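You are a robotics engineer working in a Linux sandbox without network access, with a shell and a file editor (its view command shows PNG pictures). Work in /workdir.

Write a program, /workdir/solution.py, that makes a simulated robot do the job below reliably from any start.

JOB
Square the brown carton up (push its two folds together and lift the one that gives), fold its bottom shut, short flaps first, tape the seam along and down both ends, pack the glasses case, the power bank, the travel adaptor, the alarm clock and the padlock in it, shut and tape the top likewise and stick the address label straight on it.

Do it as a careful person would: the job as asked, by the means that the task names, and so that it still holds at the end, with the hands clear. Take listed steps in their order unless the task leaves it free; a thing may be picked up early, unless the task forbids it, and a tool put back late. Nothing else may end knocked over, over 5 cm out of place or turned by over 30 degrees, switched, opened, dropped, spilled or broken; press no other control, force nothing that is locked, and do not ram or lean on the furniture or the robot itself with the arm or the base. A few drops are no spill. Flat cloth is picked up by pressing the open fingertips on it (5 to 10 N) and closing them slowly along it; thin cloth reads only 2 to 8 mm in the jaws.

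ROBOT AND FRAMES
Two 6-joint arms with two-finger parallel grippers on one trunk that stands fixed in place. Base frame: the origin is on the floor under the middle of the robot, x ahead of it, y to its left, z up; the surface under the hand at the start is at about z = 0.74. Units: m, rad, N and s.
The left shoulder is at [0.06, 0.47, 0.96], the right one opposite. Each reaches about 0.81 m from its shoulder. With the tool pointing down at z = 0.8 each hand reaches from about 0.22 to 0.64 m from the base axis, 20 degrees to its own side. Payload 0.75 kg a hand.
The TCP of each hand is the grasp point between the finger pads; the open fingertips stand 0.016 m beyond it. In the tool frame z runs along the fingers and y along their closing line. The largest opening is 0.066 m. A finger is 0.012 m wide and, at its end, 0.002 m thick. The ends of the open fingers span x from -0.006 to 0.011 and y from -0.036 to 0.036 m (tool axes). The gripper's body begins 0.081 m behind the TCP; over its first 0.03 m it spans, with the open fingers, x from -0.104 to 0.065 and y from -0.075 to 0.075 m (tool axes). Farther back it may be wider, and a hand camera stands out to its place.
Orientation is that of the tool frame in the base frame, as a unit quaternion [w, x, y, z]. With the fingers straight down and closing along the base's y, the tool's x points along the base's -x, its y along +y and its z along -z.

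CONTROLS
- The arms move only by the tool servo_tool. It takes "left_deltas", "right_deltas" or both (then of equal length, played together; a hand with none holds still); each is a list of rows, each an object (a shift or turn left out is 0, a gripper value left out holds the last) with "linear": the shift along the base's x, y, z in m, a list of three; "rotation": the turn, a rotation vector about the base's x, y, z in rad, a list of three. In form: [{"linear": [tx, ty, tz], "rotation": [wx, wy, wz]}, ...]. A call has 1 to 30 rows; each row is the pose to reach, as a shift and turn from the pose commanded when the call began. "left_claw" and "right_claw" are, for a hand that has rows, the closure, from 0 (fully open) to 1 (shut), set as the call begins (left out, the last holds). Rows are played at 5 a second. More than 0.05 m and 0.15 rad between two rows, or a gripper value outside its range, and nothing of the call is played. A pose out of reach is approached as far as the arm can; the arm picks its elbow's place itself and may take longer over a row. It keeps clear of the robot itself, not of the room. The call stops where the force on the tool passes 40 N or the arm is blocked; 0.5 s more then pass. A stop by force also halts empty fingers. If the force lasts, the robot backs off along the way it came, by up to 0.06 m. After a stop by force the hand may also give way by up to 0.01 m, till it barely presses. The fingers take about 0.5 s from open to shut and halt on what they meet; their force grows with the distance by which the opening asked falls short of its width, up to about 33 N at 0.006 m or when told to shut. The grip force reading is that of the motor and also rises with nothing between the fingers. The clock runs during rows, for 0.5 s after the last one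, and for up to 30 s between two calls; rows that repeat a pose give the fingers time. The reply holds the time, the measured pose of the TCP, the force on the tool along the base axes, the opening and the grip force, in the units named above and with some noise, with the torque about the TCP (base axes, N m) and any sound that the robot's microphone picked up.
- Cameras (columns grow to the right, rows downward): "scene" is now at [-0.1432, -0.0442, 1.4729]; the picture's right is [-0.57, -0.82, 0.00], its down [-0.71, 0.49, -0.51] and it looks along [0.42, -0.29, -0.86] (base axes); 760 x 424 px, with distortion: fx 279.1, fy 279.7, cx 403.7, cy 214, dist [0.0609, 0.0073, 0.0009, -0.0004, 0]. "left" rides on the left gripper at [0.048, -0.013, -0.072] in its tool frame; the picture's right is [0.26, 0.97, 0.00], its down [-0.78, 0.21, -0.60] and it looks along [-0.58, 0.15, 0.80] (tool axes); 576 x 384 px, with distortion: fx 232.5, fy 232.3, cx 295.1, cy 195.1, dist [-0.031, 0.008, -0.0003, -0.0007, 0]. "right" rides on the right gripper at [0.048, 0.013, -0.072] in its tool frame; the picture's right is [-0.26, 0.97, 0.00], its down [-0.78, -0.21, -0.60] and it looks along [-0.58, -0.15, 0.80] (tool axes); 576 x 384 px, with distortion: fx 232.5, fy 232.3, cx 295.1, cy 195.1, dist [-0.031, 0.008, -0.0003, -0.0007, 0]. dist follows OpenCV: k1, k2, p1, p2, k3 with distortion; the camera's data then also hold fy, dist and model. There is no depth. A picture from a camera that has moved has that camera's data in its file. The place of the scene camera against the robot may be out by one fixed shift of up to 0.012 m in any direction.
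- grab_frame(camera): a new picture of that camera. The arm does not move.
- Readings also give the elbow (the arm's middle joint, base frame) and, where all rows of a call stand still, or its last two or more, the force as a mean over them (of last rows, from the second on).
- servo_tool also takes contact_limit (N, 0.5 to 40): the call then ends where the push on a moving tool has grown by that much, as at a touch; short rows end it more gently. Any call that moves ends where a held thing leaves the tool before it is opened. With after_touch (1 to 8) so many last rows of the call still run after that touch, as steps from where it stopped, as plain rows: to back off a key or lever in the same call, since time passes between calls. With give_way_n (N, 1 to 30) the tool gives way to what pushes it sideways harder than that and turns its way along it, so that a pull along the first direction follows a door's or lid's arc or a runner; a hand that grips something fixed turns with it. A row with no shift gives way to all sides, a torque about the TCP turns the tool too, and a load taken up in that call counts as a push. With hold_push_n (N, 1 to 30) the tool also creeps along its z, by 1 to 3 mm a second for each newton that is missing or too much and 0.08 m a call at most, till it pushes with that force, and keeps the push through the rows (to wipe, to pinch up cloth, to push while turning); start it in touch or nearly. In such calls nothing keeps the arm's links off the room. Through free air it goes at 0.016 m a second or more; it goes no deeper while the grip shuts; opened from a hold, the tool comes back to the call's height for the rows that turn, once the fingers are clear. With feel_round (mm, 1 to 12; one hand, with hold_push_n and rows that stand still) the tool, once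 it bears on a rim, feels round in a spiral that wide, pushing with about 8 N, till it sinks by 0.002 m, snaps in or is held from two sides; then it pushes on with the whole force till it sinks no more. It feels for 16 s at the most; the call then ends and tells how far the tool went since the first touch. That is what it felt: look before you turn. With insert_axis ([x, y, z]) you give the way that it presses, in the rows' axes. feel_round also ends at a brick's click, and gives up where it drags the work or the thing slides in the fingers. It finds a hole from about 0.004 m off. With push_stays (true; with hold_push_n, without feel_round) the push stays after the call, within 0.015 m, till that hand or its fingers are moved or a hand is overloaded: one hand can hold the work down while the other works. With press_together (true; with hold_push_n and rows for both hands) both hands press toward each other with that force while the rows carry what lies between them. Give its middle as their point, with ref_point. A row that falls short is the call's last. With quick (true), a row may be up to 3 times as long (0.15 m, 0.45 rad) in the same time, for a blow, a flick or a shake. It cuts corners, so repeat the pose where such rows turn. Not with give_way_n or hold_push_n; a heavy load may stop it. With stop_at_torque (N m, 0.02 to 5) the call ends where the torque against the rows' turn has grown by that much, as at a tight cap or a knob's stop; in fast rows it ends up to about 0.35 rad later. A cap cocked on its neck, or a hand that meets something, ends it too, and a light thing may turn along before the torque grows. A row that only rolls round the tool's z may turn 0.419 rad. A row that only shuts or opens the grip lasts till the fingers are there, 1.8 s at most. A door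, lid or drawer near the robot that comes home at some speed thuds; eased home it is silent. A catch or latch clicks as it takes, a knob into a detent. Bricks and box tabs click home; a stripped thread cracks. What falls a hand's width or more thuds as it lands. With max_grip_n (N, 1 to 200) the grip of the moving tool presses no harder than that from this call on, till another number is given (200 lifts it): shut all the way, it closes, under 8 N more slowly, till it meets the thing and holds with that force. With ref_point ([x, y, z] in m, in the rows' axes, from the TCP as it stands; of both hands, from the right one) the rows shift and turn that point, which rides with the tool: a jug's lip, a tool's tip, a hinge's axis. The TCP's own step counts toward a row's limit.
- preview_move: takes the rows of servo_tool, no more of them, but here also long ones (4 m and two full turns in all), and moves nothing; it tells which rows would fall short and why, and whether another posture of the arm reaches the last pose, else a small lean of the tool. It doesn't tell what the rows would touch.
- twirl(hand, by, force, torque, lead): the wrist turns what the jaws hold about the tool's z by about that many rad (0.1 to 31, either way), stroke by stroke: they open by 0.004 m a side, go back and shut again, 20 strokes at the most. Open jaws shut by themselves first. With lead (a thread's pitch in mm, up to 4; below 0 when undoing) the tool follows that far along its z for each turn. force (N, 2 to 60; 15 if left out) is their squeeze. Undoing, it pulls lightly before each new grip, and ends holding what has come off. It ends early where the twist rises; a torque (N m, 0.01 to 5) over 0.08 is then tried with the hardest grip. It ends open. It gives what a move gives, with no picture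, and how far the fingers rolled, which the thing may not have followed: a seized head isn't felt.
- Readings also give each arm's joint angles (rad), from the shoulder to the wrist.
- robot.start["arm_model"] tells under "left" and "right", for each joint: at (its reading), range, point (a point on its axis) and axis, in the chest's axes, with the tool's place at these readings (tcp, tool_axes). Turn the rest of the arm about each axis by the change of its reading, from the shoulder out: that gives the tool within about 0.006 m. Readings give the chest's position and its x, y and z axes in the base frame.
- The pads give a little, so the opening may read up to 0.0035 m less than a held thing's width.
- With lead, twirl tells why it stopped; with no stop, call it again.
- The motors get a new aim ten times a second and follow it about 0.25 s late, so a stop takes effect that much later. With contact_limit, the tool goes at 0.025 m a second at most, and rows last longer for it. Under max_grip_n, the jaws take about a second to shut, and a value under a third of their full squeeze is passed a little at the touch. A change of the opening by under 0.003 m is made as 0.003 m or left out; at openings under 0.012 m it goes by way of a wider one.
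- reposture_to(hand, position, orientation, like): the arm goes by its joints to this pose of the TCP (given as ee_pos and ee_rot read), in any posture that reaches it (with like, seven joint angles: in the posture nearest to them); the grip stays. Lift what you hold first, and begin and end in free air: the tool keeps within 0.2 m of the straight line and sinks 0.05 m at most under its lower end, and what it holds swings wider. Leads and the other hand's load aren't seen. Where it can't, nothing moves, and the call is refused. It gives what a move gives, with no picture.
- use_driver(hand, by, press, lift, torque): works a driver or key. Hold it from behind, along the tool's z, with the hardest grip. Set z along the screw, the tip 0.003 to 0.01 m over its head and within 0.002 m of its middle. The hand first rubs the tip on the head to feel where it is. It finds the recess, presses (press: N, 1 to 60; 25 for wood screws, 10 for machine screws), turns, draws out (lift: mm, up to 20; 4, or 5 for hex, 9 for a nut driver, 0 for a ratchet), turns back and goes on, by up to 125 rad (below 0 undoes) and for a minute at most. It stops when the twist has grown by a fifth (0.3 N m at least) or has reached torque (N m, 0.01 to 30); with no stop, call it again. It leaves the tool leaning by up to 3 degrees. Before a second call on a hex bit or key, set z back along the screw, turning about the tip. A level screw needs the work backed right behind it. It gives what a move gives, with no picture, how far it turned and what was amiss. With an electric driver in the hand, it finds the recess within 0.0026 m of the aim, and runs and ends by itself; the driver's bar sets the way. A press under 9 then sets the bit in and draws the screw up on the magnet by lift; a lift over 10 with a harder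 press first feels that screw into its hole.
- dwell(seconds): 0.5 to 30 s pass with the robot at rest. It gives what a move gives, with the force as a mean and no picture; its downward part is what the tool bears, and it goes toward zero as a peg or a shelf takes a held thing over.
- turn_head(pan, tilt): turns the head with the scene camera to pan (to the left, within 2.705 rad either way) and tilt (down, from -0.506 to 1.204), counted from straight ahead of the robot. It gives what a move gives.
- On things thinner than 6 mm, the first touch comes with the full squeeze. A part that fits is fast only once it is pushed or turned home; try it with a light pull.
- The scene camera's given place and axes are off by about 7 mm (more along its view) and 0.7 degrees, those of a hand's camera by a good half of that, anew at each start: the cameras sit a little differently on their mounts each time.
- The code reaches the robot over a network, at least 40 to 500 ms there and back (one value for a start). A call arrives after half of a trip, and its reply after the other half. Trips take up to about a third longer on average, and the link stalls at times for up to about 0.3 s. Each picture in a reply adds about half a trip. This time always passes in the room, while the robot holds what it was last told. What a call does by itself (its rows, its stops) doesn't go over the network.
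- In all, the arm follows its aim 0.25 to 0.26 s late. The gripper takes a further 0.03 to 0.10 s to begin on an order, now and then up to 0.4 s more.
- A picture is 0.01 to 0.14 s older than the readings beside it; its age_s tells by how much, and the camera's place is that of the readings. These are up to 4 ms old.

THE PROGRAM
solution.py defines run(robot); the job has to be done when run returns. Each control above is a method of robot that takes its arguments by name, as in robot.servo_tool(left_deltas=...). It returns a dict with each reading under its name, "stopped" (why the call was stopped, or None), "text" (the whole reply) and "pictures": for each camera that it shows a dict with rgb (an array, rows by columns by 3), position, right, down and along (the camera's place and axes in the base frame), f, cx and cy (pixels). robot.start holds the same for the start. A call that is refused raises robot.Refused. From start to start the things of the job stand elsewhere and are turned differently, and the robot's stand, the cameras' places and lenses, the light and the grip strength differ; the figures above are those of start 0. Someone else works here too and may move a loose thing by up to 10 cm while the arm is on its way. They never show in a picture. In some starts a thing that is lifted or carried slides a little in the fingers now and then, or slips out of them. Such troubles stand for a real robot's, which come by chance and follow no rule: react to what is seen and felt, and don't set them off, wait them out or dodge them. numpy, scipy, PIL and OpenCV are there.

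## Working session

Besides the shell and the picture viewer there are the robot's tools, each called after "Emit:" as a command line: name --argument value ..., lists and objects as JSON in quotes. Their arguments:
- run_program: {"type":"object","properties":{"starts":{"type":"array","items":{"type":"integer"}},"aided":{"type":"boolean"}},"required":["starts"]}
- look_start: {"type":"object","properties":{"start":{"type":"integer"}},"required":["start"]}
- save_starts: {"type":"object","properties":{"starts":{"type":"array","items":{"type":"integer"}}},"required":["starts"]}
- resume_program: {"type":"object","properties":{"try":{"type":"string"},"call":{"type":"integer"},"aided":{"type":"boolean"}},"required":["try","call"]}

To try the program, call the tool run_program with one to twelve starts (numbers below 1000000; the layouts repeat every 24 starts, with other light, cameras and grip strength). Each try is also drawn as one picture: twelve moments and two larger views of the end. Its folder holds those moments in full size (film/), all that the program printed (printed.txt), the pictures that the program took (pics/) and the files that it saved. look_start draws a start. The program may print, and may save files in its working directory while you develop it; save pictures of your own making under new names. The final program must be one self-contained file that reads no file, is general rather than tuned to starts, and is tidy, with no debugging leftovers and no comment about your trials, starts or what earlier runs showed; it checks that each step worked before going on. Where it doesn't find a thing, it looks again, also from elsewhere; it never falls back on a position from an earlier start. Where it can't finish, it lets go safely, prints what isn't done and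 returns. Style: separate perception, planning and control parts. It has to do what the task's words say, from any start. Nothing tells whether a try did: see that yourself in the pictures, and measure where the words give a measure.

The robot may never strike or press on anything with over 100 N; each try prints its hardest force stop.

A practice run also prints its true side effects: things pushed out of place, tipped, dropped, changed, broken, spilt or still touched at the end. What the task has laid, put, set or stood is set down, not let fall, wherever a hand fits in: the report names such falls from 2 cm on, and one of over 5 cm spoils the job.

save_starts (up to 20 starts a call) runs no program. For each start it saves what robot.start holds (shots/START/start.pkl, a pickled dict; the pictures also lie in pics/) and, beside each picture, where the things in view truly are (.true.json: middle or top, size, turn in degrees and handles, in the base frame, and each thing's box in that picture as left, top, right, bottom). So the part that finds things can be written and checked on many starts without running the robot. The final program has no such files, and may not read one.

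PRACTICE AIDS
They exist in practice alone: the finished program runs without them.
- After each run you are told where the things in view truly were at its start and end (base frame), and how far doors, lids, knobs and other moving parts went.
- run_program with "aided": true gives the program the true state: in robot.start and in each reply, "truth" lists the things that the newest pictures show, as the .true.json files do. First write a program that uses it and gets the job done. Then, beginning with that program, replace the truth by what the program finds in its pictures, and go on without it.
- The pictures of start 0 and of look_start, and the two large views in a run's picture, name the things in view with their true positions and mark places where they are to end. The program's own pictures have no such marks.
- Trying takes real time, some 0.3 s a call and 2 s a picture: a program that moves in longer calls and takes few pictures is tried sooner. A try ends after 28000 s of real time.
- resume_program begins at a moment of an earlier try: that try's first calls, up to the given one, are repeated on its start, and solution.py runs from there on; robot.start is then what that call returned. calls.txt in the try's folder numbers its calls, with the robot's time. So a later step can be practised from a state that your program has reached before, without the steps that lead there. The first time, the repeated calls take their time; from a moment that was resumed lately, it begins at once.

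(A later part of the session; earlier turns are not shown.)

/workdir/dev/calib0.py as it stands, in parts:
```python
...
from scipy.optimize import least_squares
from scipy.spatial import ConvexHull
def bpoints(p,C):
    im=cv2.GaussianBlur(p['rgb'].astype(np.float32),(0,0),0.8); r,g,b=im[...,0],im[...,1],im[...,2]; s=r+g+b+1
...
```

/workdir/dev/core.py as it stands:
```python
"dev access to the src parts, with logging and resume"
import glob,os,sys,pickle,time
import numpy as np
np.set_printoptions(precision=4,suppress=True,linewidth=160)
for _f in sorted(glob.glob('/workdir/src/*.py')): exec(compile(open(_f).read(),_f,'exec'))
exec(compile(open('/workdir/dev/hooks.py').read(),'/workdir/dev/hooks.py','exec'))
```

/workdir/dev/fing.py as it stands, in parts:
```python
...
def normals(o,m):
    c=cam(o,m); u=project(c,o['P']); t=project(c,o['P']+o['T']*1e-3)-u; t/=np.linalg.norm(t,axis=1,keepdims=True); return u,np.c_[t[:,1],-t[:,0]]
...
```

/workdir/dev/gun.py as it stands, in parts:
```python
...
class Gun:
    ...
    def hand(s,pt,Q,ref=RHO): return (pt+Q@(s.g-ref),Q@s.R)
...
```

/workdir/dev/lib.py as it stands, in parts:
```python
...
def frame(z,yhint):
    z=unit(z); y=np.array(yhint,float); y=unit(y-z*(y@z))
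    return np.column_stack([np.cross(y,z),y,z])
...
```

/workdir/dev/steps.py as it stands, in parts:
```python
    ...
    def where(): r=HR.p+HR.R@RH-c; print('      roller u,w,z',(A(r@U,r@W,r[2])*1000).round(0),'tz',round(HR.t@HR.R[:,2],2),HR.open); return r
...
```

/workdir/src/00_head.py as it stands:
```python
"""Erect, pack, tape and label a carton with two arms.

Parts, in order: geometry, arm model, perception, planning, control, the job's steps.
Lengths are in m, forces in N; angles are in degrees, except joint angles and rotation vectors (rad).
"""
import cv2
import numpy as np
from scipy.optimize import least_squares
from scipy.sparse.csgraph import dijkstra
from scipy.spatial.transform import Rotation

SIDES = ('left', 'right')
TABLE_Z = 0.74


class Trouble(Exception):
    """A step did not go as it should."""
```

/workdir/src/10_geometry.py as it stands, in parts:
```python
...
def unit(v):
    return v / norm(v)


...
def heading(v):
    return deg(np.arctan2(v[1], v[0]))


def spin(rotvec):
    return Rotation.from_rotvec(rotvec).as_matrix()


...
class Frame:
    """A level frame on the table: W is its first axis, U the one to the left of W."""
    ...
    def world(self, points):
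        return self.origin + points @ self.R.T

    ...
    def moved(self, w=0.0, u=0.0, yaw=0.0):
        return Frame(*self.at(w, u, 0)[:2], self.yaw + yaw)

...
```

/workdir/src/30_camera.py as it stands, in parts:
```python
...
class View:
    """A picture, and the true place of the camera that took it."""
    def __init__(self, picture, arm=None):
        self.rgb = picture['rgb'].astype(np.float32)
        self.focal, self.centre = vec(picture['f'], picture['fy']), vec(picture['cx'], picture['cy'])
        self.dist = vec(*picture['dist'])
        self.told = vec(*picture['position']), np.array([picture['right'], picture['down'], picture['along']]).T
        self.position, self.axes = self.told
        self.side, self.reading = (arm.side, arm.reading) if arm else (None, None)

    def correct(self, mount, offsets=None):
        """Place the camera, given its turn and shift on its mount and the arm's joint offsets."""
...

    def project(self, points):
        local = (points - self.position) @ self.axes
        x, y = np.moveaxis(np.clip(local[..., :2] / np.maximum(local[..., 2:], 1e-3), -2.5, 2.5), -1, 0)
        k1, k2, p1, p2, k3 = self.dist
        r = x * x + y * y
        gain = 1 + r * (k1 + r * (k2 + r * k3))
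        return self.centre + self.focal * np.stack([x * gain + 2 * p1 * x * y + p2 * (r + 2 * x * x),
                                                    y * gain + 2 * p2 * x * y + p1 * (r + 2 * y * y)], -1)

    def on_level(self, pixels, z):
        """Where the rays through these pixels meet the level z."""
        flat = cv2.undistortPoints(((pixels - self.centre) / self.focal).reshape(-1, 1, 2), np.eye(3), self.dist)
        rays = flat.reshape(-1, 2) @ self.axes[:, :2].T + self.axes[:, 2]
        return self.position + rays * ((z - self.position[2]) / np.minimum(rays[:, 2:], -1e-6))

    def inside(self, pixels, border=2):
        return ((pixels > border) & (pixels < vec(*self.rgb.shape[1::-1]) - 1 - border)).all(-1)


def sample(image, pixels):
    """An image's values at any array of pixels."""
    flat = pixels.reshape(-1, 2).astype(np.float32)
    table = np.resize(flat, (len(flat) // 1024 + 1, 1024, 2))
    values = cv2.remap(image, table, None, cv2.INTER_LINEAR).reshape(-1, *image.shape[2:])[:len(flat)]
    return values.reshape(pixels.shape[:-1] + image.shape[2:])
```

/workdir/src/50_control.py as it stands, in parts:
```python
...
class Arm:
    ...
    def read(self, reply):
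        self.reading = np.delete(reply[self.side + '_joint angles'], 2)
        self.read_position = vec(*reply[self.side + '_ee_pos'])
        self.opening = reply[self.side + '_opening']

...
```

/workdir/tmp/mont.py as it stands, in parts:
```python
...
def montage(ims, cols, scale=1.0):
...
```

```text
truly, parts that move: brown carton left bottom flap turns from 90 (shut) to 0 (open) degrees: 0 at the start, 0 to 0 on the way, 0 at the end; brown carton front bottom flap turns from 90 (shut) to 0 (open) degrees: 0 at the start, 0 to 0 on the way, 0 at the end; brown carton left wall turns from 90 (shut) to 0 (open) degrees: 2 at the start, 2 to 2 on the way, 2 at the end; brown carton back bottom flap turns from 90 (shut) to 0 (open) degrees: 0 at the start, 0 to 0 on the way, 0 at the end; brown carton right bottom flap turns from 90 (shut) to 0 (open) degrees: -0 at the start, -0 to -0 on the way, -0 at the end; brown carton back wall turns from 90 (shut) to 0 (open) degrees: 178 at the start, 178 to 178 on the way, 178 at the end; brown carton left top flap turns from 90 (shut) to 0 (open) degrees: 0 at the start, 0 to 0 on the way, 0 at the end; brown carton front top flap turns from 90 (shut) to 0 (open) degrees: 0 at the start, 0 to 0 on the way, 0 at the end

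start 10: the program ran to its end; ended at 109 s after 45 calls; force stops 0; side effects: none; picture: runs/090_start10/film.png
truly, at the start (base frame, m): glasses case middle [0.418, 0.185, 0.757], turned 161.0 degrees; brown carton inside top [0.455, -0.245, 0.841], turned -90.0 degrees; power bank middle [0.388, -0.053, 0.751], turned 66.0 degrees; travel adaptor middle [0.516, 0.043, 0.759], turned 98.0 degrees; alarm clock middle [0.487, -0.057, 0.752], turned -95.0 degrees; padlock middle [0.433, 0.071, 0.749], turned 15.0 degrees; address label middle [0.63, 0.068, 0.815], turned -90.0 degrees; brown carton back bottom flap middle [0.399, -0.44, 0.752], turned to 0.0 degrees (shut 90.0, open 0.0); brown carton back wall middle [0.497, -0.44, 0.752], turned to 178.0 degrees (shut 90.0, open 0.0); brown carton right bottom flap middle [0.403, -0.468, 0.745], turned to -0.0 degrees (shut 90.0, open 0.0); brown carton front bottom flap middle [0.399, -0.245, 0.742], turned to 0.0 degrees (shut 90.0, open 0.0); brown carton back top flap middle [0.595, -0.44, 0.752], turned to 0.0 degrees (shut 90.0, open 0.0); brown carton left bottom flap middle [0.403, -0.217, 0.749], turned to 0.0 degrees (shut 90.0, open 0.0); brown carton left wall middle [0.497, -0.217, 0.749], turned to 2.0 degrees (shut 90.0, open 0.0); brown carton front top flap middle [0.595, -0.245, 0.742], turned to 0.0 degrees (shut 90.0, open 0.0); brown carton left top flap middle [0.591, -0.217, 0.749], turned to 0.0 degrees (shut 90.0, open 0.0)
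truly, at the end (base frame, m): glasses case middle [0.418, 0.185, 0.757], turned 161.0 degrees; brown carton inside top [0.455, -0.245, 0.841], turned -90.0 degrees; power bank middle [0.388, -0.053, 0.751], turned 66.0 degrees; travel adaptor middle [0.516, 0.043, 0.759], turned 98.0 degrees; alarm clock middle [0.487, -0.057, 0.752], turned -95.0 degrees; padlock middle [0.433, 0.071, 0.749], turned 15.0 degrees; address label middle [0.63, 0.068, 0.815], turned -90.0 degrees; brown carton back bottom flap middle [0.399, -0.44, 0.752], turned to 0.0 degrees (shut 90.0, open 0.0)
truly, parts that move: brown carton back bottom flap turns from 90 (shut) to 0 (open) degrees: 0 at the start, 0 to 0 on the way, 0 at the end; brown carton back wall turns from 90 (shut) to 0 (open) degrees: 178 at the start, 178 to 178 on the way, 178 at the end; brown carton right bottom flap turns from 90 (shut) to 0 (open) degrees: -0 at the start, -0 to -0 on the way, -0 at the end; brown carton front bottom flap turns from 90 (shut) to 0 (open) degrees: 0 at the start, 0 to 0 on the way, 0 at the end; brown carton back top flap turns from 90 (shut) to 0 (open) degrees: 0 at the start, 0 to 0 on the way, 0 at the end; brown carton left bottom flap turns from 90 (shut) to 0 (open) degrees: 0 at the start, 0 to 0 on the way, 0 at the end; brown carton left wall turns from 90 (shut) to 0 (open) degrees: 2 at the start, 2 to 2 on the way, 2 at the end; brown carton front top flap turns from 90 (shut) to 0 (open) degrees: 0 at the start, 0 to 0 on the way, 0 at the end

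start 11: the program ran to its end; ended at 111 s after 45 calls; force stops 0; side effects: none; picture: runs/090_start11/film.png
truly, at the start (base frame, m): glasses case middle [0.59, 0.324, 0.757], turned -3.0 degrees; brown carton inside top [0.465, -0.14, 0.841], turned -94.0 degrees; power bank middle [0.497, 0.214, 0.751], turned 3.0 degrees; travel adaptor middle [0.448, 0.108, 0.759], turned -139.0 degrees; alarm clock middle [0.454, 0.337, 0.752], turned -50.0 degrees; padlock middle [0.579, 0.043, 0.749], turned 32.0 degrees; address label middle [0.634, 0.211, 0.815], turned -97.0 degrees; brown carton left bottom flap middle [0.415, -0.109, 0.749], turned to 0.0 degrees (shut 90.0, open 0.0); brown carton front bottom flap middle [0.409, -0.136, 0.742], turned to 0.0 degrees (shut 90.0, open 0.0); brown carton left wall middle [0.509, -0.115, 0.749], turned to 2.0 degrees (shut 90.0, open 0.0); brown carton back bottom flap middle [0.396, -0.331, 0.752], turned to 0.0 degrees (shut 90.0, open 0.0); brown carton right bottom flap middle [0.398, -0.358, 0.745], turned to -0.0 degrees (shut 90.0, open 0.0); brown carton left top flap middle [0.602, -0.122, 0.749], turned to 0.0 degrees (shut 90.0, open 0.0); brown carton back wall middle [0.493, -0.337, 0.752], turned to 178.0 degrees (shut 90.0, open 0.0); folded teal t-shirt middle [0.569, 0.905, 0.771], turned -89.0 degrees; brown carton front top flap middle [0.604, -0.15, 0.742], turned to 0.0 degrees (shut 90.0, open 0.0)
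truly, at the end (base frame, m): glasses case middle [0.59, 0.324, 0.757], turned -3.0 degrees; brown carton inside top [0.465, -0.14, 0.841], turned -94.0 degrees; power bank middle [0.497, 0.214, 0.751], turned 3.0 degrees; travel adaptor middle [0.448, 0.108, 0.759], turned -139.0 degrees; alarm clock middle [0.454, 0.337, 0.752], turned -50.0 degrees; padlock middle [0.579, 0.043, 0.749], turned 32.0 degrees; address label middle [0.634, 0.211, 0.815], turned -97.0 degrees
truly, parts that move: brown carton left bottom flap turns from 90 (shut) to 0 (open) degrees: 0 at the start, 0 to 0 on the way, 0 at the end; brown carton front bottom flap turns from 90 (shut) to 0 (open) degrees: 0 at the start, 0 to 0 on the way, 0 at the end; brown carton left wall turns from 90 (shut) to 0 (open) degrees: 2 at the start, 2 to 2 on the way, 2 at the end; brown carton back bottom flap turns from 90 (shut) to 0 (open) degrees: 0 at the start, 0 to 0 on the way, 0 at the end; brown carton right bottom flap turns from 90 (shut) to 0 (open) degrees: -0 at the start, -0 to -0 on the way, -0 at the end; brown carton left top flap turns from 90 (shut) to 0 (open) degrees: 0 at the start, 0 to 0 on the way, 0 at the end; brown carton back wall turns from 90 (shut) to 0 (open) degrees: 178 at the start, 178 to 178 on the way, 178 at the end; brown carton front top flap turns from 90 (shut) to 0 (open) degrees: 0 at the start, 0 to 0 on the way, 0 at the end
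```

```bash
cd /workdir
python3 - <<'E'
import sys,glob,cv2; sys.path.insert(0,'/workdir/tmp'); from mont import *
ims=[cv2.imread(sorted(glob.glob(f'/workdir/runs/090_start{n}/my/*scene.png'))[0]) for n in (0,1,3,6)]
ims2=[cv2.imread(f) for f in sorted(glob.glob('/workdir/runs/090_start9/my/*t.png'))]
A=montage(ims,2); B=montage(ims2,4,0.66)
M=np.zeros((A.shape[0]+B.shape[0],1520,3),np.uint8); M[:A.shape[0]]=A; M[A.shape[0]:,:B.shape[1]]=B[:,:1520]
cv2.imwrite('/workdir/tmp/v.png',M)
E
```

```text
(no output)
```

View /workdir/tmp/v.png

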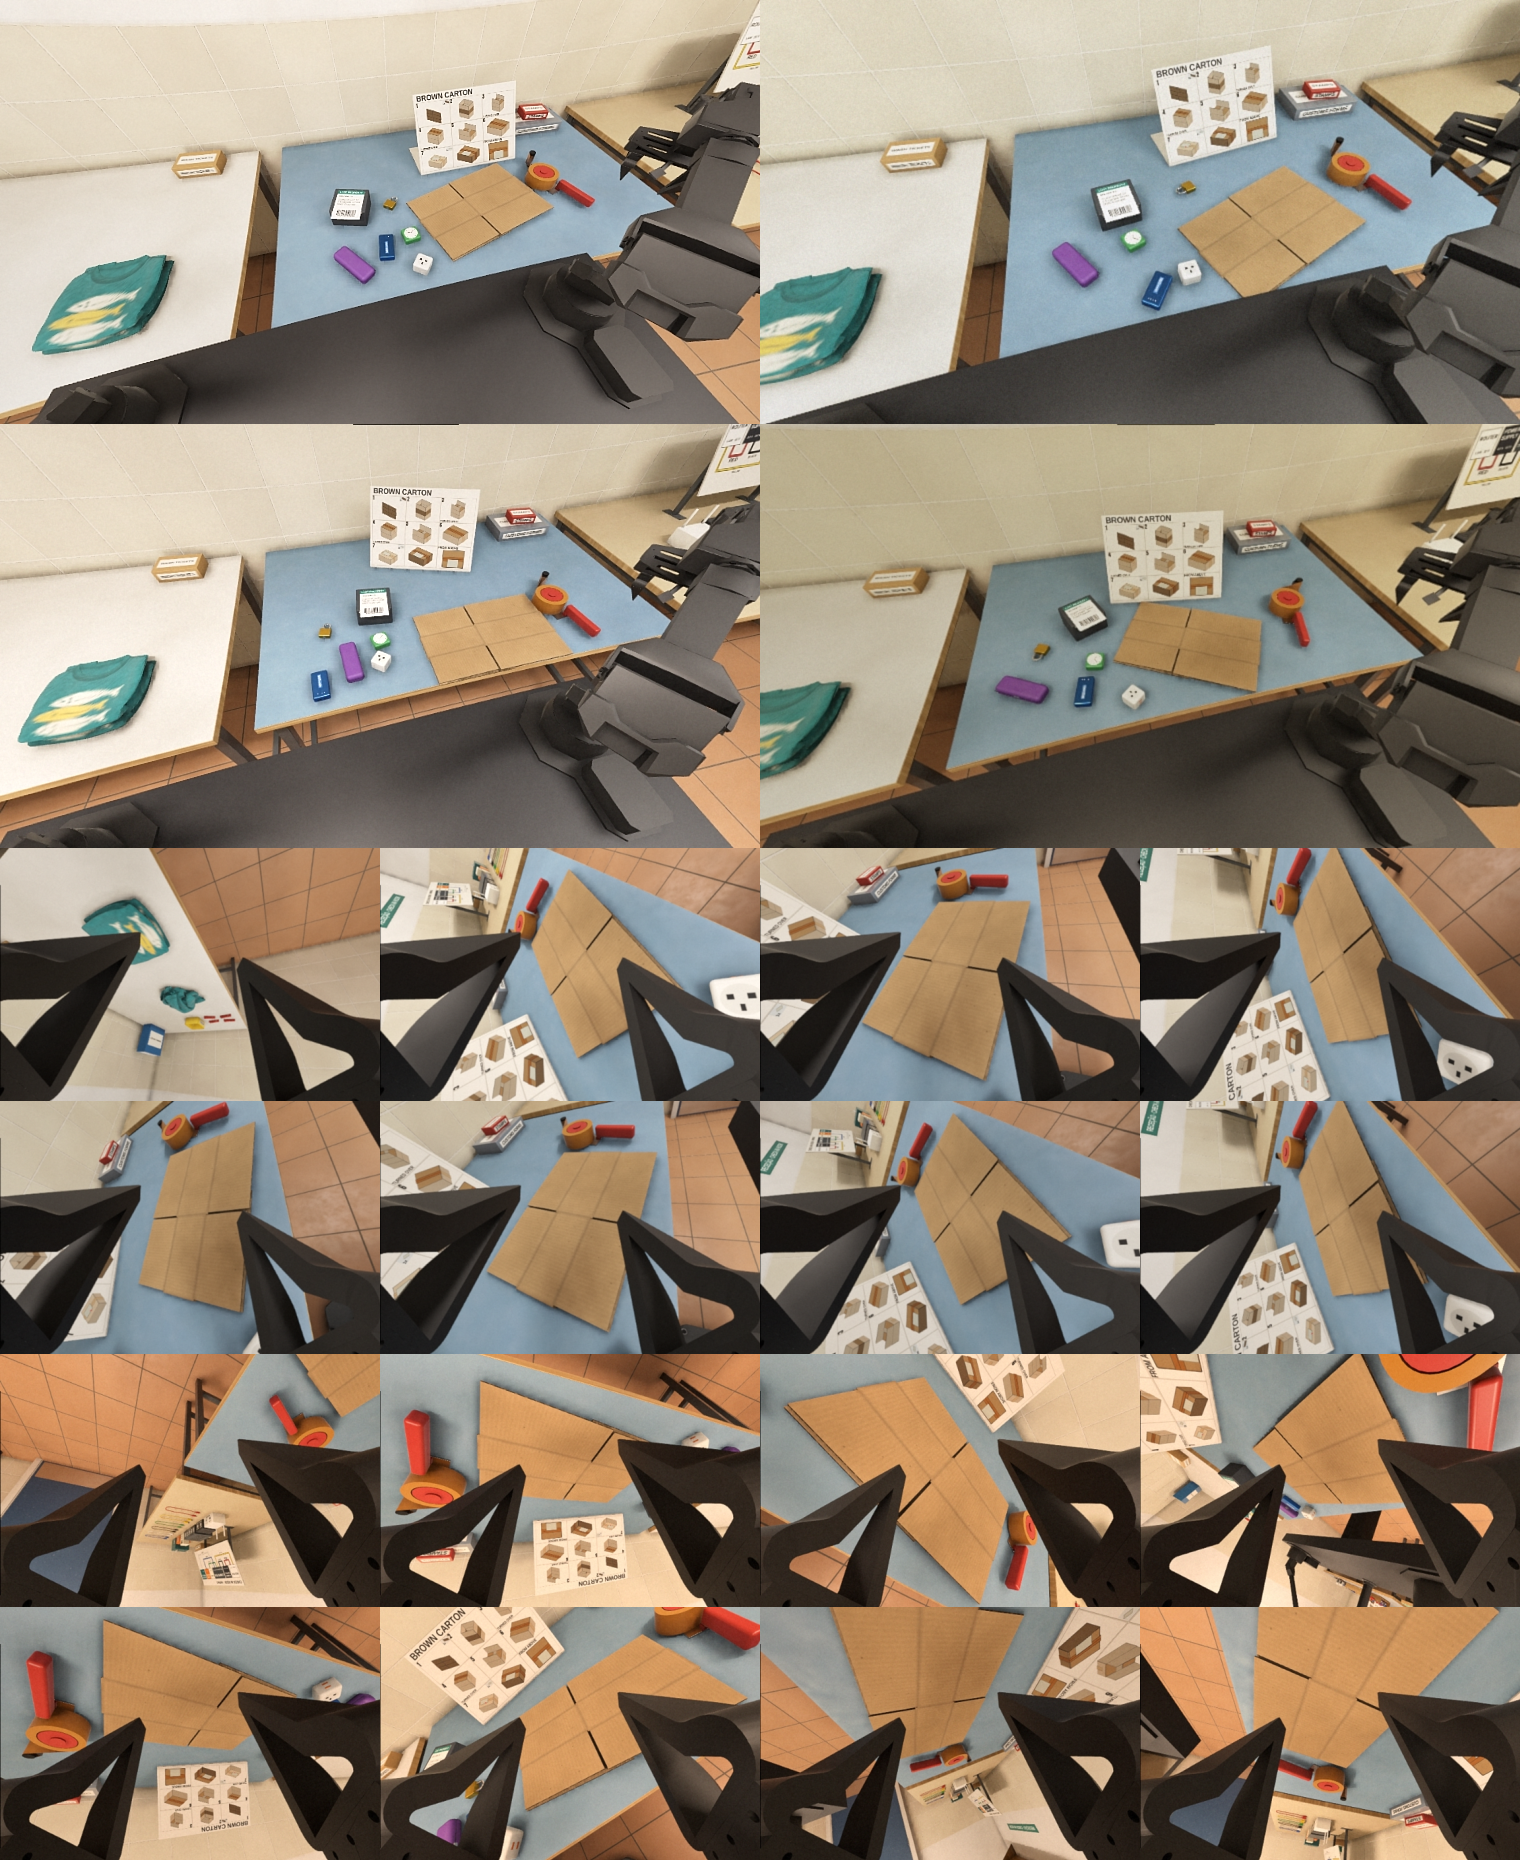

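```bash
cd /workdir && cat > dev/data.py <<'E'
"offline access to saved pictures"
from core import *
import json
sys.path.insert(0,'/workdir/tmp'); from mont import montage
def load(f):
    f=f.rsplit('.',1)[0]; d=pickle.load(open(f+'.pkl','rb')); p=dict(d['pic'],rgb=cv2.imread(f+'.png')[:,:,::-1]); k=os.path.basename(f).split('_')[1]
    arms={}
    for s in SIDES:
        a=Arm(s)
        if 'arms' in d: a.__dict__.update(d['arms'][s])
        else:
            h=d['hands'][s]; a.reading=h['q']; a.offsets=h.get('off',np.zeros(6)); a.opening=h['open']; a.read_position=h.get('rp',h['p']); a.posture=a.reading+a.offsets
            a.mount={'right':np.r_[rad([-0.41,-0.37,0.13]),0.0047,0.0001,-0.0033],'left':np.r_[rad([-0.14,-0.25,0.33]),0,-0.0003,0.0044]}[s]
            if 'raw' in p: p.update(p['raw'])
        arms[s]=a
    v=View(p,arms.get(k)); v.correct(arms[k].mount,arms[k].offsets) if k in arms else v.correct(d.get('scene_error',np.zeros(6)))
    v.truth={t['name']:t for t in d['truth'] or []}; v.arms=arms; v.file=f; v.cam=k; return v
def shot(n):
    st=pickle.load(open(f'/workdir/shots/{n}/start.pkl','rb')); v=View(st['pictures']['scene'])
    v.truth={t['name']:t for f in glob.glob(f'/workdir/shots/{n}/pics/*.true.json') for t in json.load(open(f))['things']}; v.cam='scene'; v.start=st; return v
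def views(pat): return [load(f) for f in sorted(glob.glob('/workdir/runs/'+pat+'.png'))]
def flat_truth(T):
    t=T['brown carton left wall']; f=Frame(*t['centre'][:2],heading(-vec(*t['axis'])))
    if 'brown carton inside' in T: f=Frame(f.x,f.y,T['brown carton inside']['yaw']+90)
    return f.moved(u=-0.0272)
def draw(v,segs=(),pts=(),k=2,crop=None):
    im=cv2.resize(v.rgb[:,:,::-1].astype(np.uint8),None,fx=k,fy=k,interpolation=cv2.INTER_CUBIC)
    for a,b in segs: cv2.polylines(im,[np.int32(((v.project(np.linspace(a,b,12))+.5)*k-.5)*16)],False,(0,255,0),1,cv2.LINE_AA,4)
    for p in pts: cv2.circle(im,np.int32(((p+.5)*k-.5)*16).tolist(),16,(0,0,255),-1,cv2.LINE_AA,4)
    if crop is not None:
        c=np.int32(v.project(crop[0])*k); w,h=crop[1]*k,crop[2]*k; im=cv2.getRectSubPix(im,(w,h),(float(c[0]),float(c[1])))
    return im
def show(ims,cols,scale=1): cv2.imwrite('/workdir/tmp/v.png',montage(ims,cols,scale))
E
cat > tmp/t.py <<'E'
import sys; sys.path.insert(0,'/workdir/dev')
from data import *
def table(v):
    g=np.stack(np.meshgrid(np.arange(.3,.8,.01),np.arange(-.7,.3,.01),[.74]),-1).reshape(-1,3); u=v.project(g); c=sample(v.rgb,u[v.inside(u)])
    c=c[(c[:,2]>1.05*c[:,0])&(c[:,1]>70)]; return np.median(c,0),np.std(np.log(c),0)
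S={}
for n in range(12):
    V=views(f'090_start{n}/my/*'); v=V[0]; T=shot(n).truth; t,_=table(v); f=flat_truth(T)
    print(n,t,[ (x.cam[0],*map(int,table(x)[0])) for x in (V[2],V[4],V[10],V[12])] if len(V)>5 else '')
    P={k:vec(*T[k]['centre'][:2],T[k]['foot_top_z'][1]) for k in ('glasses case','power bank','travel adaptor','alarm clock','padlock','address label')}; P['carton']=f.at(0.09,-0.2,0.753)
    for k,p in P.items():
        c=np.median(sample(v.rgb,v.project(p+np.random.uniform(-.014,.014,(50,3))*(1,1,0))),0); l=np.log(c/t); S.setdefault(k,[]).append([l[0]-l[1],l[2]-l[1],l[1]])
for k,x in S.items(): print(k,np.median(x,0).round(2),np.min(x,0).round(2),np.max(x,0).round(2))
V=views('090_start0/my/*scene')+views('090_start6/my/*scene')[:1]+views('090_start3/my/*scene')+views('090_start9/my/*scene')[:1]
show([draw(v,k=4,crop=(vec(.48,0.0,.76),190,140)) for v in V],2)
E
python3 tmp/t.py
```

```text
0 [151.6836 170.1875 182.    ] 
1 [141.915  165.8398 179.1621] 
2 [144.8359 166.1328 180.1738] 
3 [158.2764 178.5737 193.3838] 
4 [144.7188 165.8281 177.    ] 
5 [123.2812 145.9287 157.4121] 
6 [124.3623 141.     142.0527] [('l', 140, 159, 168), ('l', 154, 175, 185), ('r', 148, 163, 168), ('r', 157, 170, 174)]
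7 [158.3047 174.25   176.2393] 
8 [149.6104 166.375  174.543 ] [('l', 131, 152, 165), ('l', 130, 152, 163), ('r', 148, 170, 180), ('r', 156, 177, 186)]
9 [134.7119 160.2944 178.749 ] [('l', 147, 169, 183), ('l', 137, 158, 171), ('r', 126, 133, 133), ('r', 129, 135, 136)]
10 [154.4023 176.     186.543 ] [('l', 165, 184, 193), ('l', 168, 189, 197), ('r', 149, 169, 181), ('r', 159, 180, 193)]
11 [149.     168.6328 178.9805] [('l', 159, 173, 177), ('l', 158, 173, 178), ('r', 161, 185, 196), ('r', 147, 169, 179)]
glasses case [ 0.61  0.53 -0.6 ] [ 0.56  0.49 -0.69] [ 0.64  0.56 -0.52]
power bank [-0.48  0.38 -0.68] [-0.55  0.17 -0.87] [-0.23  0.43 -0.45]
travel adaptor [ 0.15 -0.09  0.32] [ 0.12 -0.12  0.14] [ 0.18 -0.07  0.4 ]
alarm clock [ 0.07 -0.13  0.33] [-0.28 -0.47  0.  ] [ 0.18 -0.05  0.43]
padlock [ 0.28 -0.48 -0.3 ] [ 0.08 -1.29 -0.44] [ 0.44 -0.07 -0.15]
address label [ 0.14 -0.1   0.34] [ 0.1  -0.12  0.29] [ 0.19 -0.06  0.43]
carton [ 0.36 -0.46 -0.06] [ 0.32 -0.49 -0.08] [ 0.39 -0.43 -0.03]
```

View /workdir/tmp/v.png

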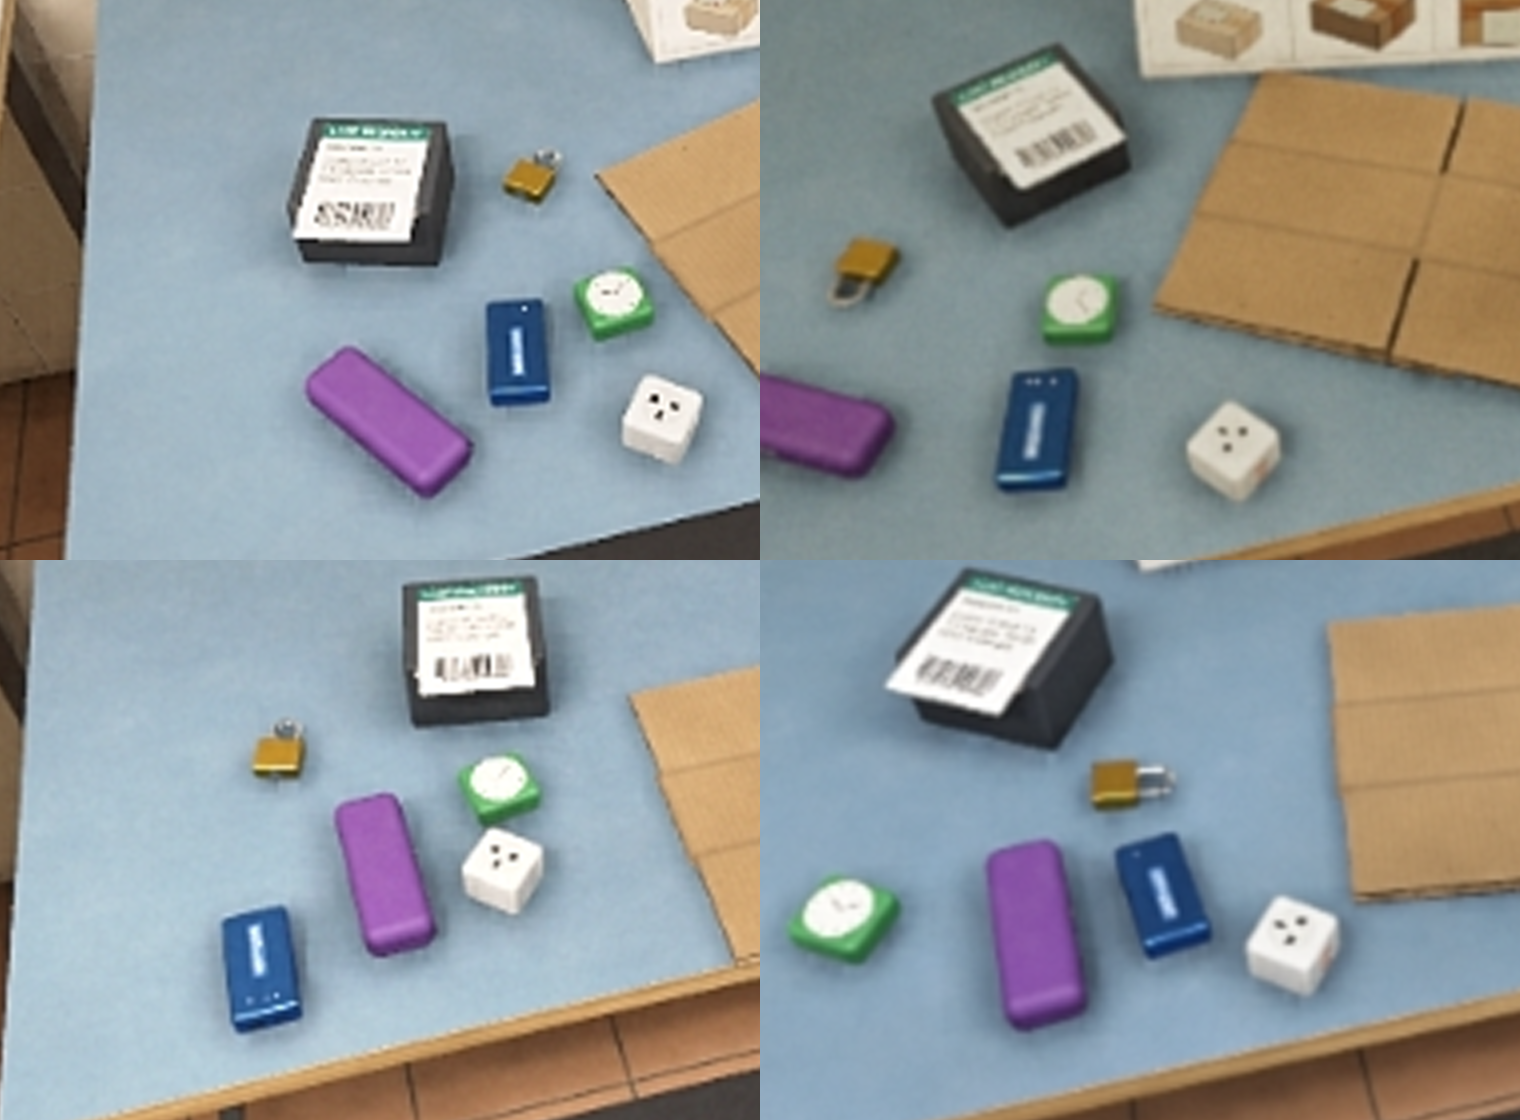

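```bash
cd /workdir && python3 - <<'E'
s=open('/workdir/src/30_camera.py').read()
s=s.replace("""        self.side, self.reading = (arm.side, arm.reading) if arm else (None, None)
""","""        self.side, self.reading = (arm.side, arm.reading) if arm else (None, None)
        self.table_colour = None       # how this camera renders the table top
""")
s=s.replace('''    def project(self, points):
        local = (points - self.position) @ self.axes
        x, y = np.moveaxis(np.clip(local[..., :2] / np.maximum(local[..., 2:], 1e-3), -2.5, 2.5), -1, 0)
''','''    def project(self, points):
        local = (points - self.position) @ self.axes
        x, y = np.moveaxis(np.clip(local[..., :2] / np.maximum(local[..., 2:], 1e-3), -2, 2), -1, 0)
''')
s=s.replace('''    def on_level(self, pixels, z):
        """Where the rays through these pixels meet the level z."""
        flat = cv2.undistortPoints(((pixels - self.centre) / self.focal).reshape(-1, 1, 2), np.eye(3), self.dist)
        rays = flat.reshape(-1, 2) @ self.axes[:, :2].T + self.axes[:, 2]
''','''    def rays(self, pixels):
        flat = cv2.undistortPoints(((pixels - self.centre) / self.focal).reshape(-1, 1, 2), np.eye(3), self.dist)
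        return flat.reshape(-1, 2) @ self.axes[:, :2].T + self.axes[:, 2]

    def on_level(self, pixels, z):
        """Where the rays through these pixels meet the level z."""
        rays = self.rays(pixels)
''')
s=s.replace('''

def sample(image, pixels):''','''
    def colours(self, pixels):
        """Colours relative to the table's, as red over green, blue over green and brightness (logarithms)."""
        r, g, b = np.moveaxis(np.log((sample(self.rgb, pixels) + 4) / (self.table_colour + 4)), -1, 0)
        return r - g, b - g, g

    def shows(self, colour, points):
        """Which of these points are in the picture and have this colour there."""
        pixels = self.project(points)
        return self.inside(pixels) & colour(*self.colours(pixels))


def sample(image, pixels):''')
s+='''def level_grid(x, y, z, step):
    return np.stack(np.meshgrid(np.arange(*x, step), np.arange(*y, step), z, indexing='ij'), -1)[:, :, 0]


def table_colour(views):
    """The colour of the table top, which is the bluest large area ahead of the robot."""
    colours = []
    for view in views:
        pixels = view.project(level_grid((0.3, 0.8), (-0.8, 0.3), TABLE_Z, 0.01))
        colours.append(sample(view.rgb, pixels[view.inside(pixels)]))
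    colours = np.concatenate(colours)
    colours = colours[colours.min(1) > 75]
    blueness = np.log(colours[:, 2] / colours[:, 0])
    return np.median(colours[np.abs(blueness - np.percentile(blueness, 85)) < 0.05], 0)


def is_table(r, b, light):
    return (np.abs(r) < 0.09) & (b > -0.1) & (b < 0.15) & (light > -0.55)


def is_board(r, b, light):
    return (r > 0.22) & (b < -0.28) & (b > -1.1) & (r < 0.16 - 0.7 * b) & (light > -1.5)


def is_dark(r, b, light):
    return (light < -0.4) & (np.abs(r - 0.14) < 0.17) & (np.abs(b + 0.1) < 0.2) | (light < -1.5)


def is_white(r, b, light):
    return (np.abs(r - 0.16) < 0.09) & (np.abs(b + 0.13) < 0.11) & (light > -0.12)


def is_purple(r, b, light):
    return (r > 0.3) & (b > 0.22)


def is_navy(r, b, light):
    return (r < -0.2) & (b > 0.13)


def is_green(r, b, light):
    return (r < -0.13) & (b < -0.25)


def is_brass(r, b, light):
    return (r > 0.15) & (r < 0.1 - 0.42 * b) & (b < -0.75)


def is_red_or_orange(r, b, light):
    return (r > 0.5) & (r > 0.25 - 0.35 * b) & (b < 0.1)


def either(*colours):
    return lambda *values: np.any([colour(*values) for colour in colours], 0)


# ======================================================================== perception: fitting shapes

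def brick(x, y, z, rounding=0.0):
    """Corner points of a box between these limits, with its edges rounded."""
    low, high = np.array([x, y, z], float).T
    signs = np.array(list(product((-1, 1), repeat=3)))
    corners = (low + high) / 2 + signs * ((high - low) / 2 - rounding)
    if not rounding:
        return corners
    bulge = np.array([unit(vec(*d)) for d in product((0, 1), repeat=3) if any(d)])
    return (corners[:, None] + rounding * signs[:, None] * bulge).reshape(-1, 3)


def drum(x, y, radius, z):
    return np.array([(x + radius * cos(a), y + radius * sin(a), end) for a in range(0, 360, 15) for end in z])


def entry_depth(solid, origin, rays):
    """How far along each ray a convex solid begins; inf where the ray misses it."""
    planes = ConvexHull(solid).equations
    slope = rays @ planes[:, :3].T
    depth = -(planes[:, :3] @ origin + planes[:, 3]) / np.where(slope == 0, 1e-12, slope)
    near, far = np.where(slope < 0, depth, 0).max(1), np.where(slope >= 0, depth, np.inf).min(1)
    return np.where(near < far, near, np.inf)


class Outline:
    """Points on the visible contours of convex solids, each matched with an edge in a picture.

    The edge has the solids' colour on its inner side. One with the colour `cover` on its outer side is taken for
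    something in front. Contours within the silhouette count only with `inner`.
    """

    def __init__(self, view, solids, colour, reach, cover=is_dark, inner=False):
        self.view = view
        corners = np.concatenate(solids)
        self.ends, self.share, owner = self.spread(view, solids)
        points = self.points(corners)
        pixels = view.project(points)
        along = view.project(points + 1e-4 * (corners[self.ends[:, 1]] - corners[self.ends[:, 0]])) - pixels
        self.normals = along[:, ::-1] * (1, -1) / (norm(along, axis=1, keepdims=True) + 1e-12)
        keep = view.inside(pixels, 4) & ((points - view.position) @ view.axes[:, 2] > 0.03)
        within = np.zeros(len(points), bool)
        if len(solids) > 1 and len(points):
            rays, beside = points - view.position, view.rays(pixels + 2.5 * self.normals)
            for i, solid in enumerate(solids):
                keep &= (owner == i) | (entry_depth(solid, view.position, rays) > 1 - 0.002 / norm(rays, axis=1))
                within |= (owner != i) & np.isfinite(entry_depth(solid, view.position, beside))
        keep &= inner | ~within
        self.expected = keep.sum()
        offsets = self.search(pixels[keep], self.normals[keep], within[keep], colour, cover, reach)
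        keep[keep] = np.isfinite(offsets)
        self.ends, self.share, self.normals = self.ends[keep], self.share[keep], self.normals[keep]
        self.found = pixels[keep] + offsets[np.isfinite(offsets), None] * self.normals

    @staticmethod
    def spread(view, solids):
        """For points spread round each solid's contour: the corners they lie between, where, and the solid."""
        ends, share, owner, first = [], [], [], 0
        for number, solid in enumerate(solids):
            local = (solid - view.position) @ view.axes
            sight = unit(local.mean(0))
            facing = spin(np.cross(sight, Z) * np.arccos(sight[2]) / (norm(sight[:2]) + 1e-9))
            local = local @ facing.T
            if local[:, 2].min() > 0.001:
                flat = (local[:, :2] / local[:, 2:]).astype(np.float32)
                ring = cv2.convexHull(flat, returnPoints=False)[:, 0]
            else:
                ring = np.zeros(0, int)
            pairs = np.c_[ring, np.roll(ring, -1)]
            directions = local / norm(local, axis=1, keepdims=True)
            lengths = np.r_[0, np.cumsum(norm(directions[pairs[:, 0]] - directions[pairs[:, 1]], axis=1))]
            marks = np.linspace(0, lengths[-1], int(np.clip(lengths[-1] * view.focal[0] / 4, 0, 150)), endpoint=False)
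            place = np.interp(marks + lengths[-1] / 400, lengths, np.arange(len(lengths)))
            ends.append(first + pairs[place.astype(int)])
            share.append(place % 1)
            owner.append(np.full(len(place), number))
            first += len(solid)
        return np.concatenate(ends), np.concatenate(share), np.concatenate(owner)

    def search(self, pixels, normals, within, colour, cover, reach):
        """The offset along each normal of the likeliest edge; nan where there is none."""
        steps = np.arange(-reach - 3, reach + 3.1, 0.5)
        lines = pixels[:, None] + steps[:, None] * normals[:, None]
        tangents = normals[:, None, ::-1] * (1, -1)
        rgb = sum(sample(self.view.rgb, lines + k * tangents) for k in (-1, 0, 1)) / (3 * self.view.table_colour)
        change = rgb[:, 8:-4] - rgb[:, 4:-8]
        level = change.mean(-1, keepdims=True)
        strength = np.hypot(norm(change - level, axis=-1), level[..., 0] * np.where(within, 1, 0.3)[:, None])
        values = self.view.colours(lines)
        own, covered = colour(*values), cover(*values) | ~self.view.inside(lines, 0)
        fits = own[:, 1:-11] & ~covered[:, 12:] & ~covered[:, 11:-1] & (within[:, None] | ~own[:, 11:-1])
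        before, here, after = strength[:, :-2], strength[:, 1:-1], strength[:, 2:]
        peaks = fits[:, 1:-1] & (here > before) & (here >= after) & (here > 0.03)
        score = peaks * np.minimum(here, 0.25) / (1 + (steps[7:-7] / reach) ** 2 * 2)
        best = np.arange(len(score)), score.argmax(1)
        bend = np.minimum(before[best] - 2 * here[best] + after[best], -1e-9)
        return np.where(score[best] > 0, steps[7:-7][best[1]] + 0.25 * (before[best] - after[best]) / bend, np.nan)

    def points(self, corners):
        a, b = corners[self.ends[:, 0]], corners[self.ends[:, 1]]
        return a + self.share[:, None] * (b - a)

    def errors(self, corners):
        """How many pixels the solids with these corners lie from the matched edges."""
        return ((self.view.project(self.points(corners)) - self.found) * self.normals).sum(1)


def improve(errors, values, prior, spread, tolerance, rounds=4):
    """Robust Gauss-Newton steps on errors(values), with values drawn toward a prior of this spread."""
    for _ in range(rounds):
        now = errors(values)
        slopes = np.array([errors(values + 0.01 * step) - now for step in np.diag(spread)]).T / 0.01
        weights = 1 / (1 + (now / tolerance) ** 2) ** 2 / (3 * tolerance) ** 2
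        matrix = slopes.T @ (weights[:, None] * slopes) + np.eye(len(values))
        values = values - spread * np.linalg.solve(matrix, slopes.T @ (weights * now) + (values - prior) / spread)
    return values


def fit(views, shape, guess, spread, colour, reaches=(8, 5, 3, 2), **options):
    """Fit the solids shape(values) to the views; gives the values and the share of the contour that agrees."""
    values, spread = vec(*guess), vec(*spread)
    for reach in reaches:
        outlines = [Outline(view, shape(values), colour, reach, **options) for view in views]

        def errors(trial):
            corners = np.concatenate(shape(trial))
            return np.concatenate([outline.errors(corners) for outline in outlines])

        values = improve(errors, values, vec(*guess), spread, reach / 2, 3)
    return values, (np.abs(errors(values)) < 1.2).sum() / max(sum(outline.expected for outline in outlines), 1)


'''
open('/workdir/src/30_camera.py','w').write(s)
h=open('/workdir/src/00_head.py').read()
h=h.replace("import cv2\n","from itertools import product\n\nimport cv2\n").replace("from scipy.optimize import least_squares\n","").replace("from scipy.spatial.transform","from scipy.spatial import ConvexHull\nfrom scipy.spatial.transform")
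open('/workdir/src/00_head.py','w').write(h)
E
cat > src/25_things.py <<'E'
# ======================================================================== the things

BOARD = 0.0035
INNER_U, INNER_W = 0.25, 0.195                 # the carton's inside, along the seam and across it
HALF_U, HALF_W = (INNER_U + BOARD) / 2, (INNER_W + BOARD) / 2
HALF_HEIGHT, FLAP = 0.0485, 0.099
HIGH_TOP = TABLE_Z + FLAP + 2 * HALF_HEIGHT    # the shut face while the carton stands on its open flaps
LOW_TOP = TABLE_Z + 2 * HALF_HEIGHT + 0.003    # and while it stands on its shut bottom


def tube(shear, upper=(0, 0, 0, 0), lower=(0, 0, 0, 0)):
    """The carton's walls and flaps, with the tube's axis along z and the long walls along y.

    shear is the angle of the short walls (90 is square). The flaps' angles (0 is open, 90 shut, None left out)
    come in the order near, left, far, right.
    """
    across = INNER_W * vec(sin(shear), -cos(shear), 0)
    ring = np.array([-INNER_U * Y, INNER_U * Y, INNER_U * Y + 2 * across, 2 * across - INNER_U * Y]) / 2 - across / 2
    panels = []
    for wall in range(4):
        a, b = ring[wall], ring[(wall + 1) % 4]
        along, half = unit(b - a), norm(b - a) / 2
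        out = np.cross(Z, along)
        middle, hinge = (a + b + BOARD * out) / 2, HALF_HEIGHT - BOARD * (wall % 2)
        panels.append(middle + brick((-half, half), (-BOARD / 2, BOARD / 2), (-hinge, hinge)) @ [along, out, Z])
        for end, angle in ((Z, upper[wall]), (-Z, lower[wall])):
            if angle is not None:
                axes = [along, cos(angle) * out + sin(angle) * end, cos(angle) * end - sin(angle) * out]
                flap = brick((0.003 - half, half - 0.003), (-BOARD / 2, BOARD / 2), (0, FLAP))
                panels.append(middle + hinge * end + flap @ axes)
    return panels


def lying_carton(frame, shear):
    """The panels of the tube that lies on a long wall, whose middle is the frame's origin."""
    centre = vec(0, -INNER_W / 2 * cos(shear), TABLE_Z + BOARD + INNER_W / 2 * sin(shear))
    return [frame.world(centre + panel @ [Z, Y, -X]) for panel in tube(shear)]


E
cat > tmp/t.py <<'E'
import sys; sys.path.insert(0,'/workdir/dev')
from data import *
ims=[]
for n in (0,3,6,9):
    v=views(f'090_start{n}/my/*scene')[0]; f=flat_truth(shot(n).truth); v.table_colour=table_colour([v])
    t=time.time(); x,q=fit([v],lambda x:lying_carton(Frame(*x),2),(f.x,f.y,f.yaw),(.02,.02,5),is_board); print(n,f,x,q,time.time()-t)
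    S=lying_carton(Frame(*x),2); o=Outline(v,S,is_board,2); e=o.errors(np.concatenate(S)); print(len(e),o.expected,np.median(e),e.std())
    ims.append(draw(v,pts=o.found,k=4,crop=(Frame(*x).at(0,-.1,.75),190,120)))
show(ims,2)
E
python3 tmp/t.py
```

```text
0 (0.4625, -0.3501, 16.0) [ 0.4654 -0.3631 16.7283] 0.7950819672131147 0.1522355079650879
112 123 0.522428124500045 0.6301081398145839
3 (0.4450, -0.3762, 0.0) [ 0.4481 -0.3617  0.2539] 0.5984251968503937 0.12583661079406738
87 127 -0.2160522947910583 0.6530228102780408
6 (0.5328, -0.1878, -29.0) [  0.5322  -0.1844 -29.2325] 0.8225806451612904 0.13752198219299316
109 124 -0.07760462521219139 0.48763019502201926
9 (0.5237, -0.2579, -9.0) [ 0.5303 -0.2801 -8.9077] 0.7569444444444444 0.06992268562316895
117 144 0.3354930102688065 0.5752053104253964
```

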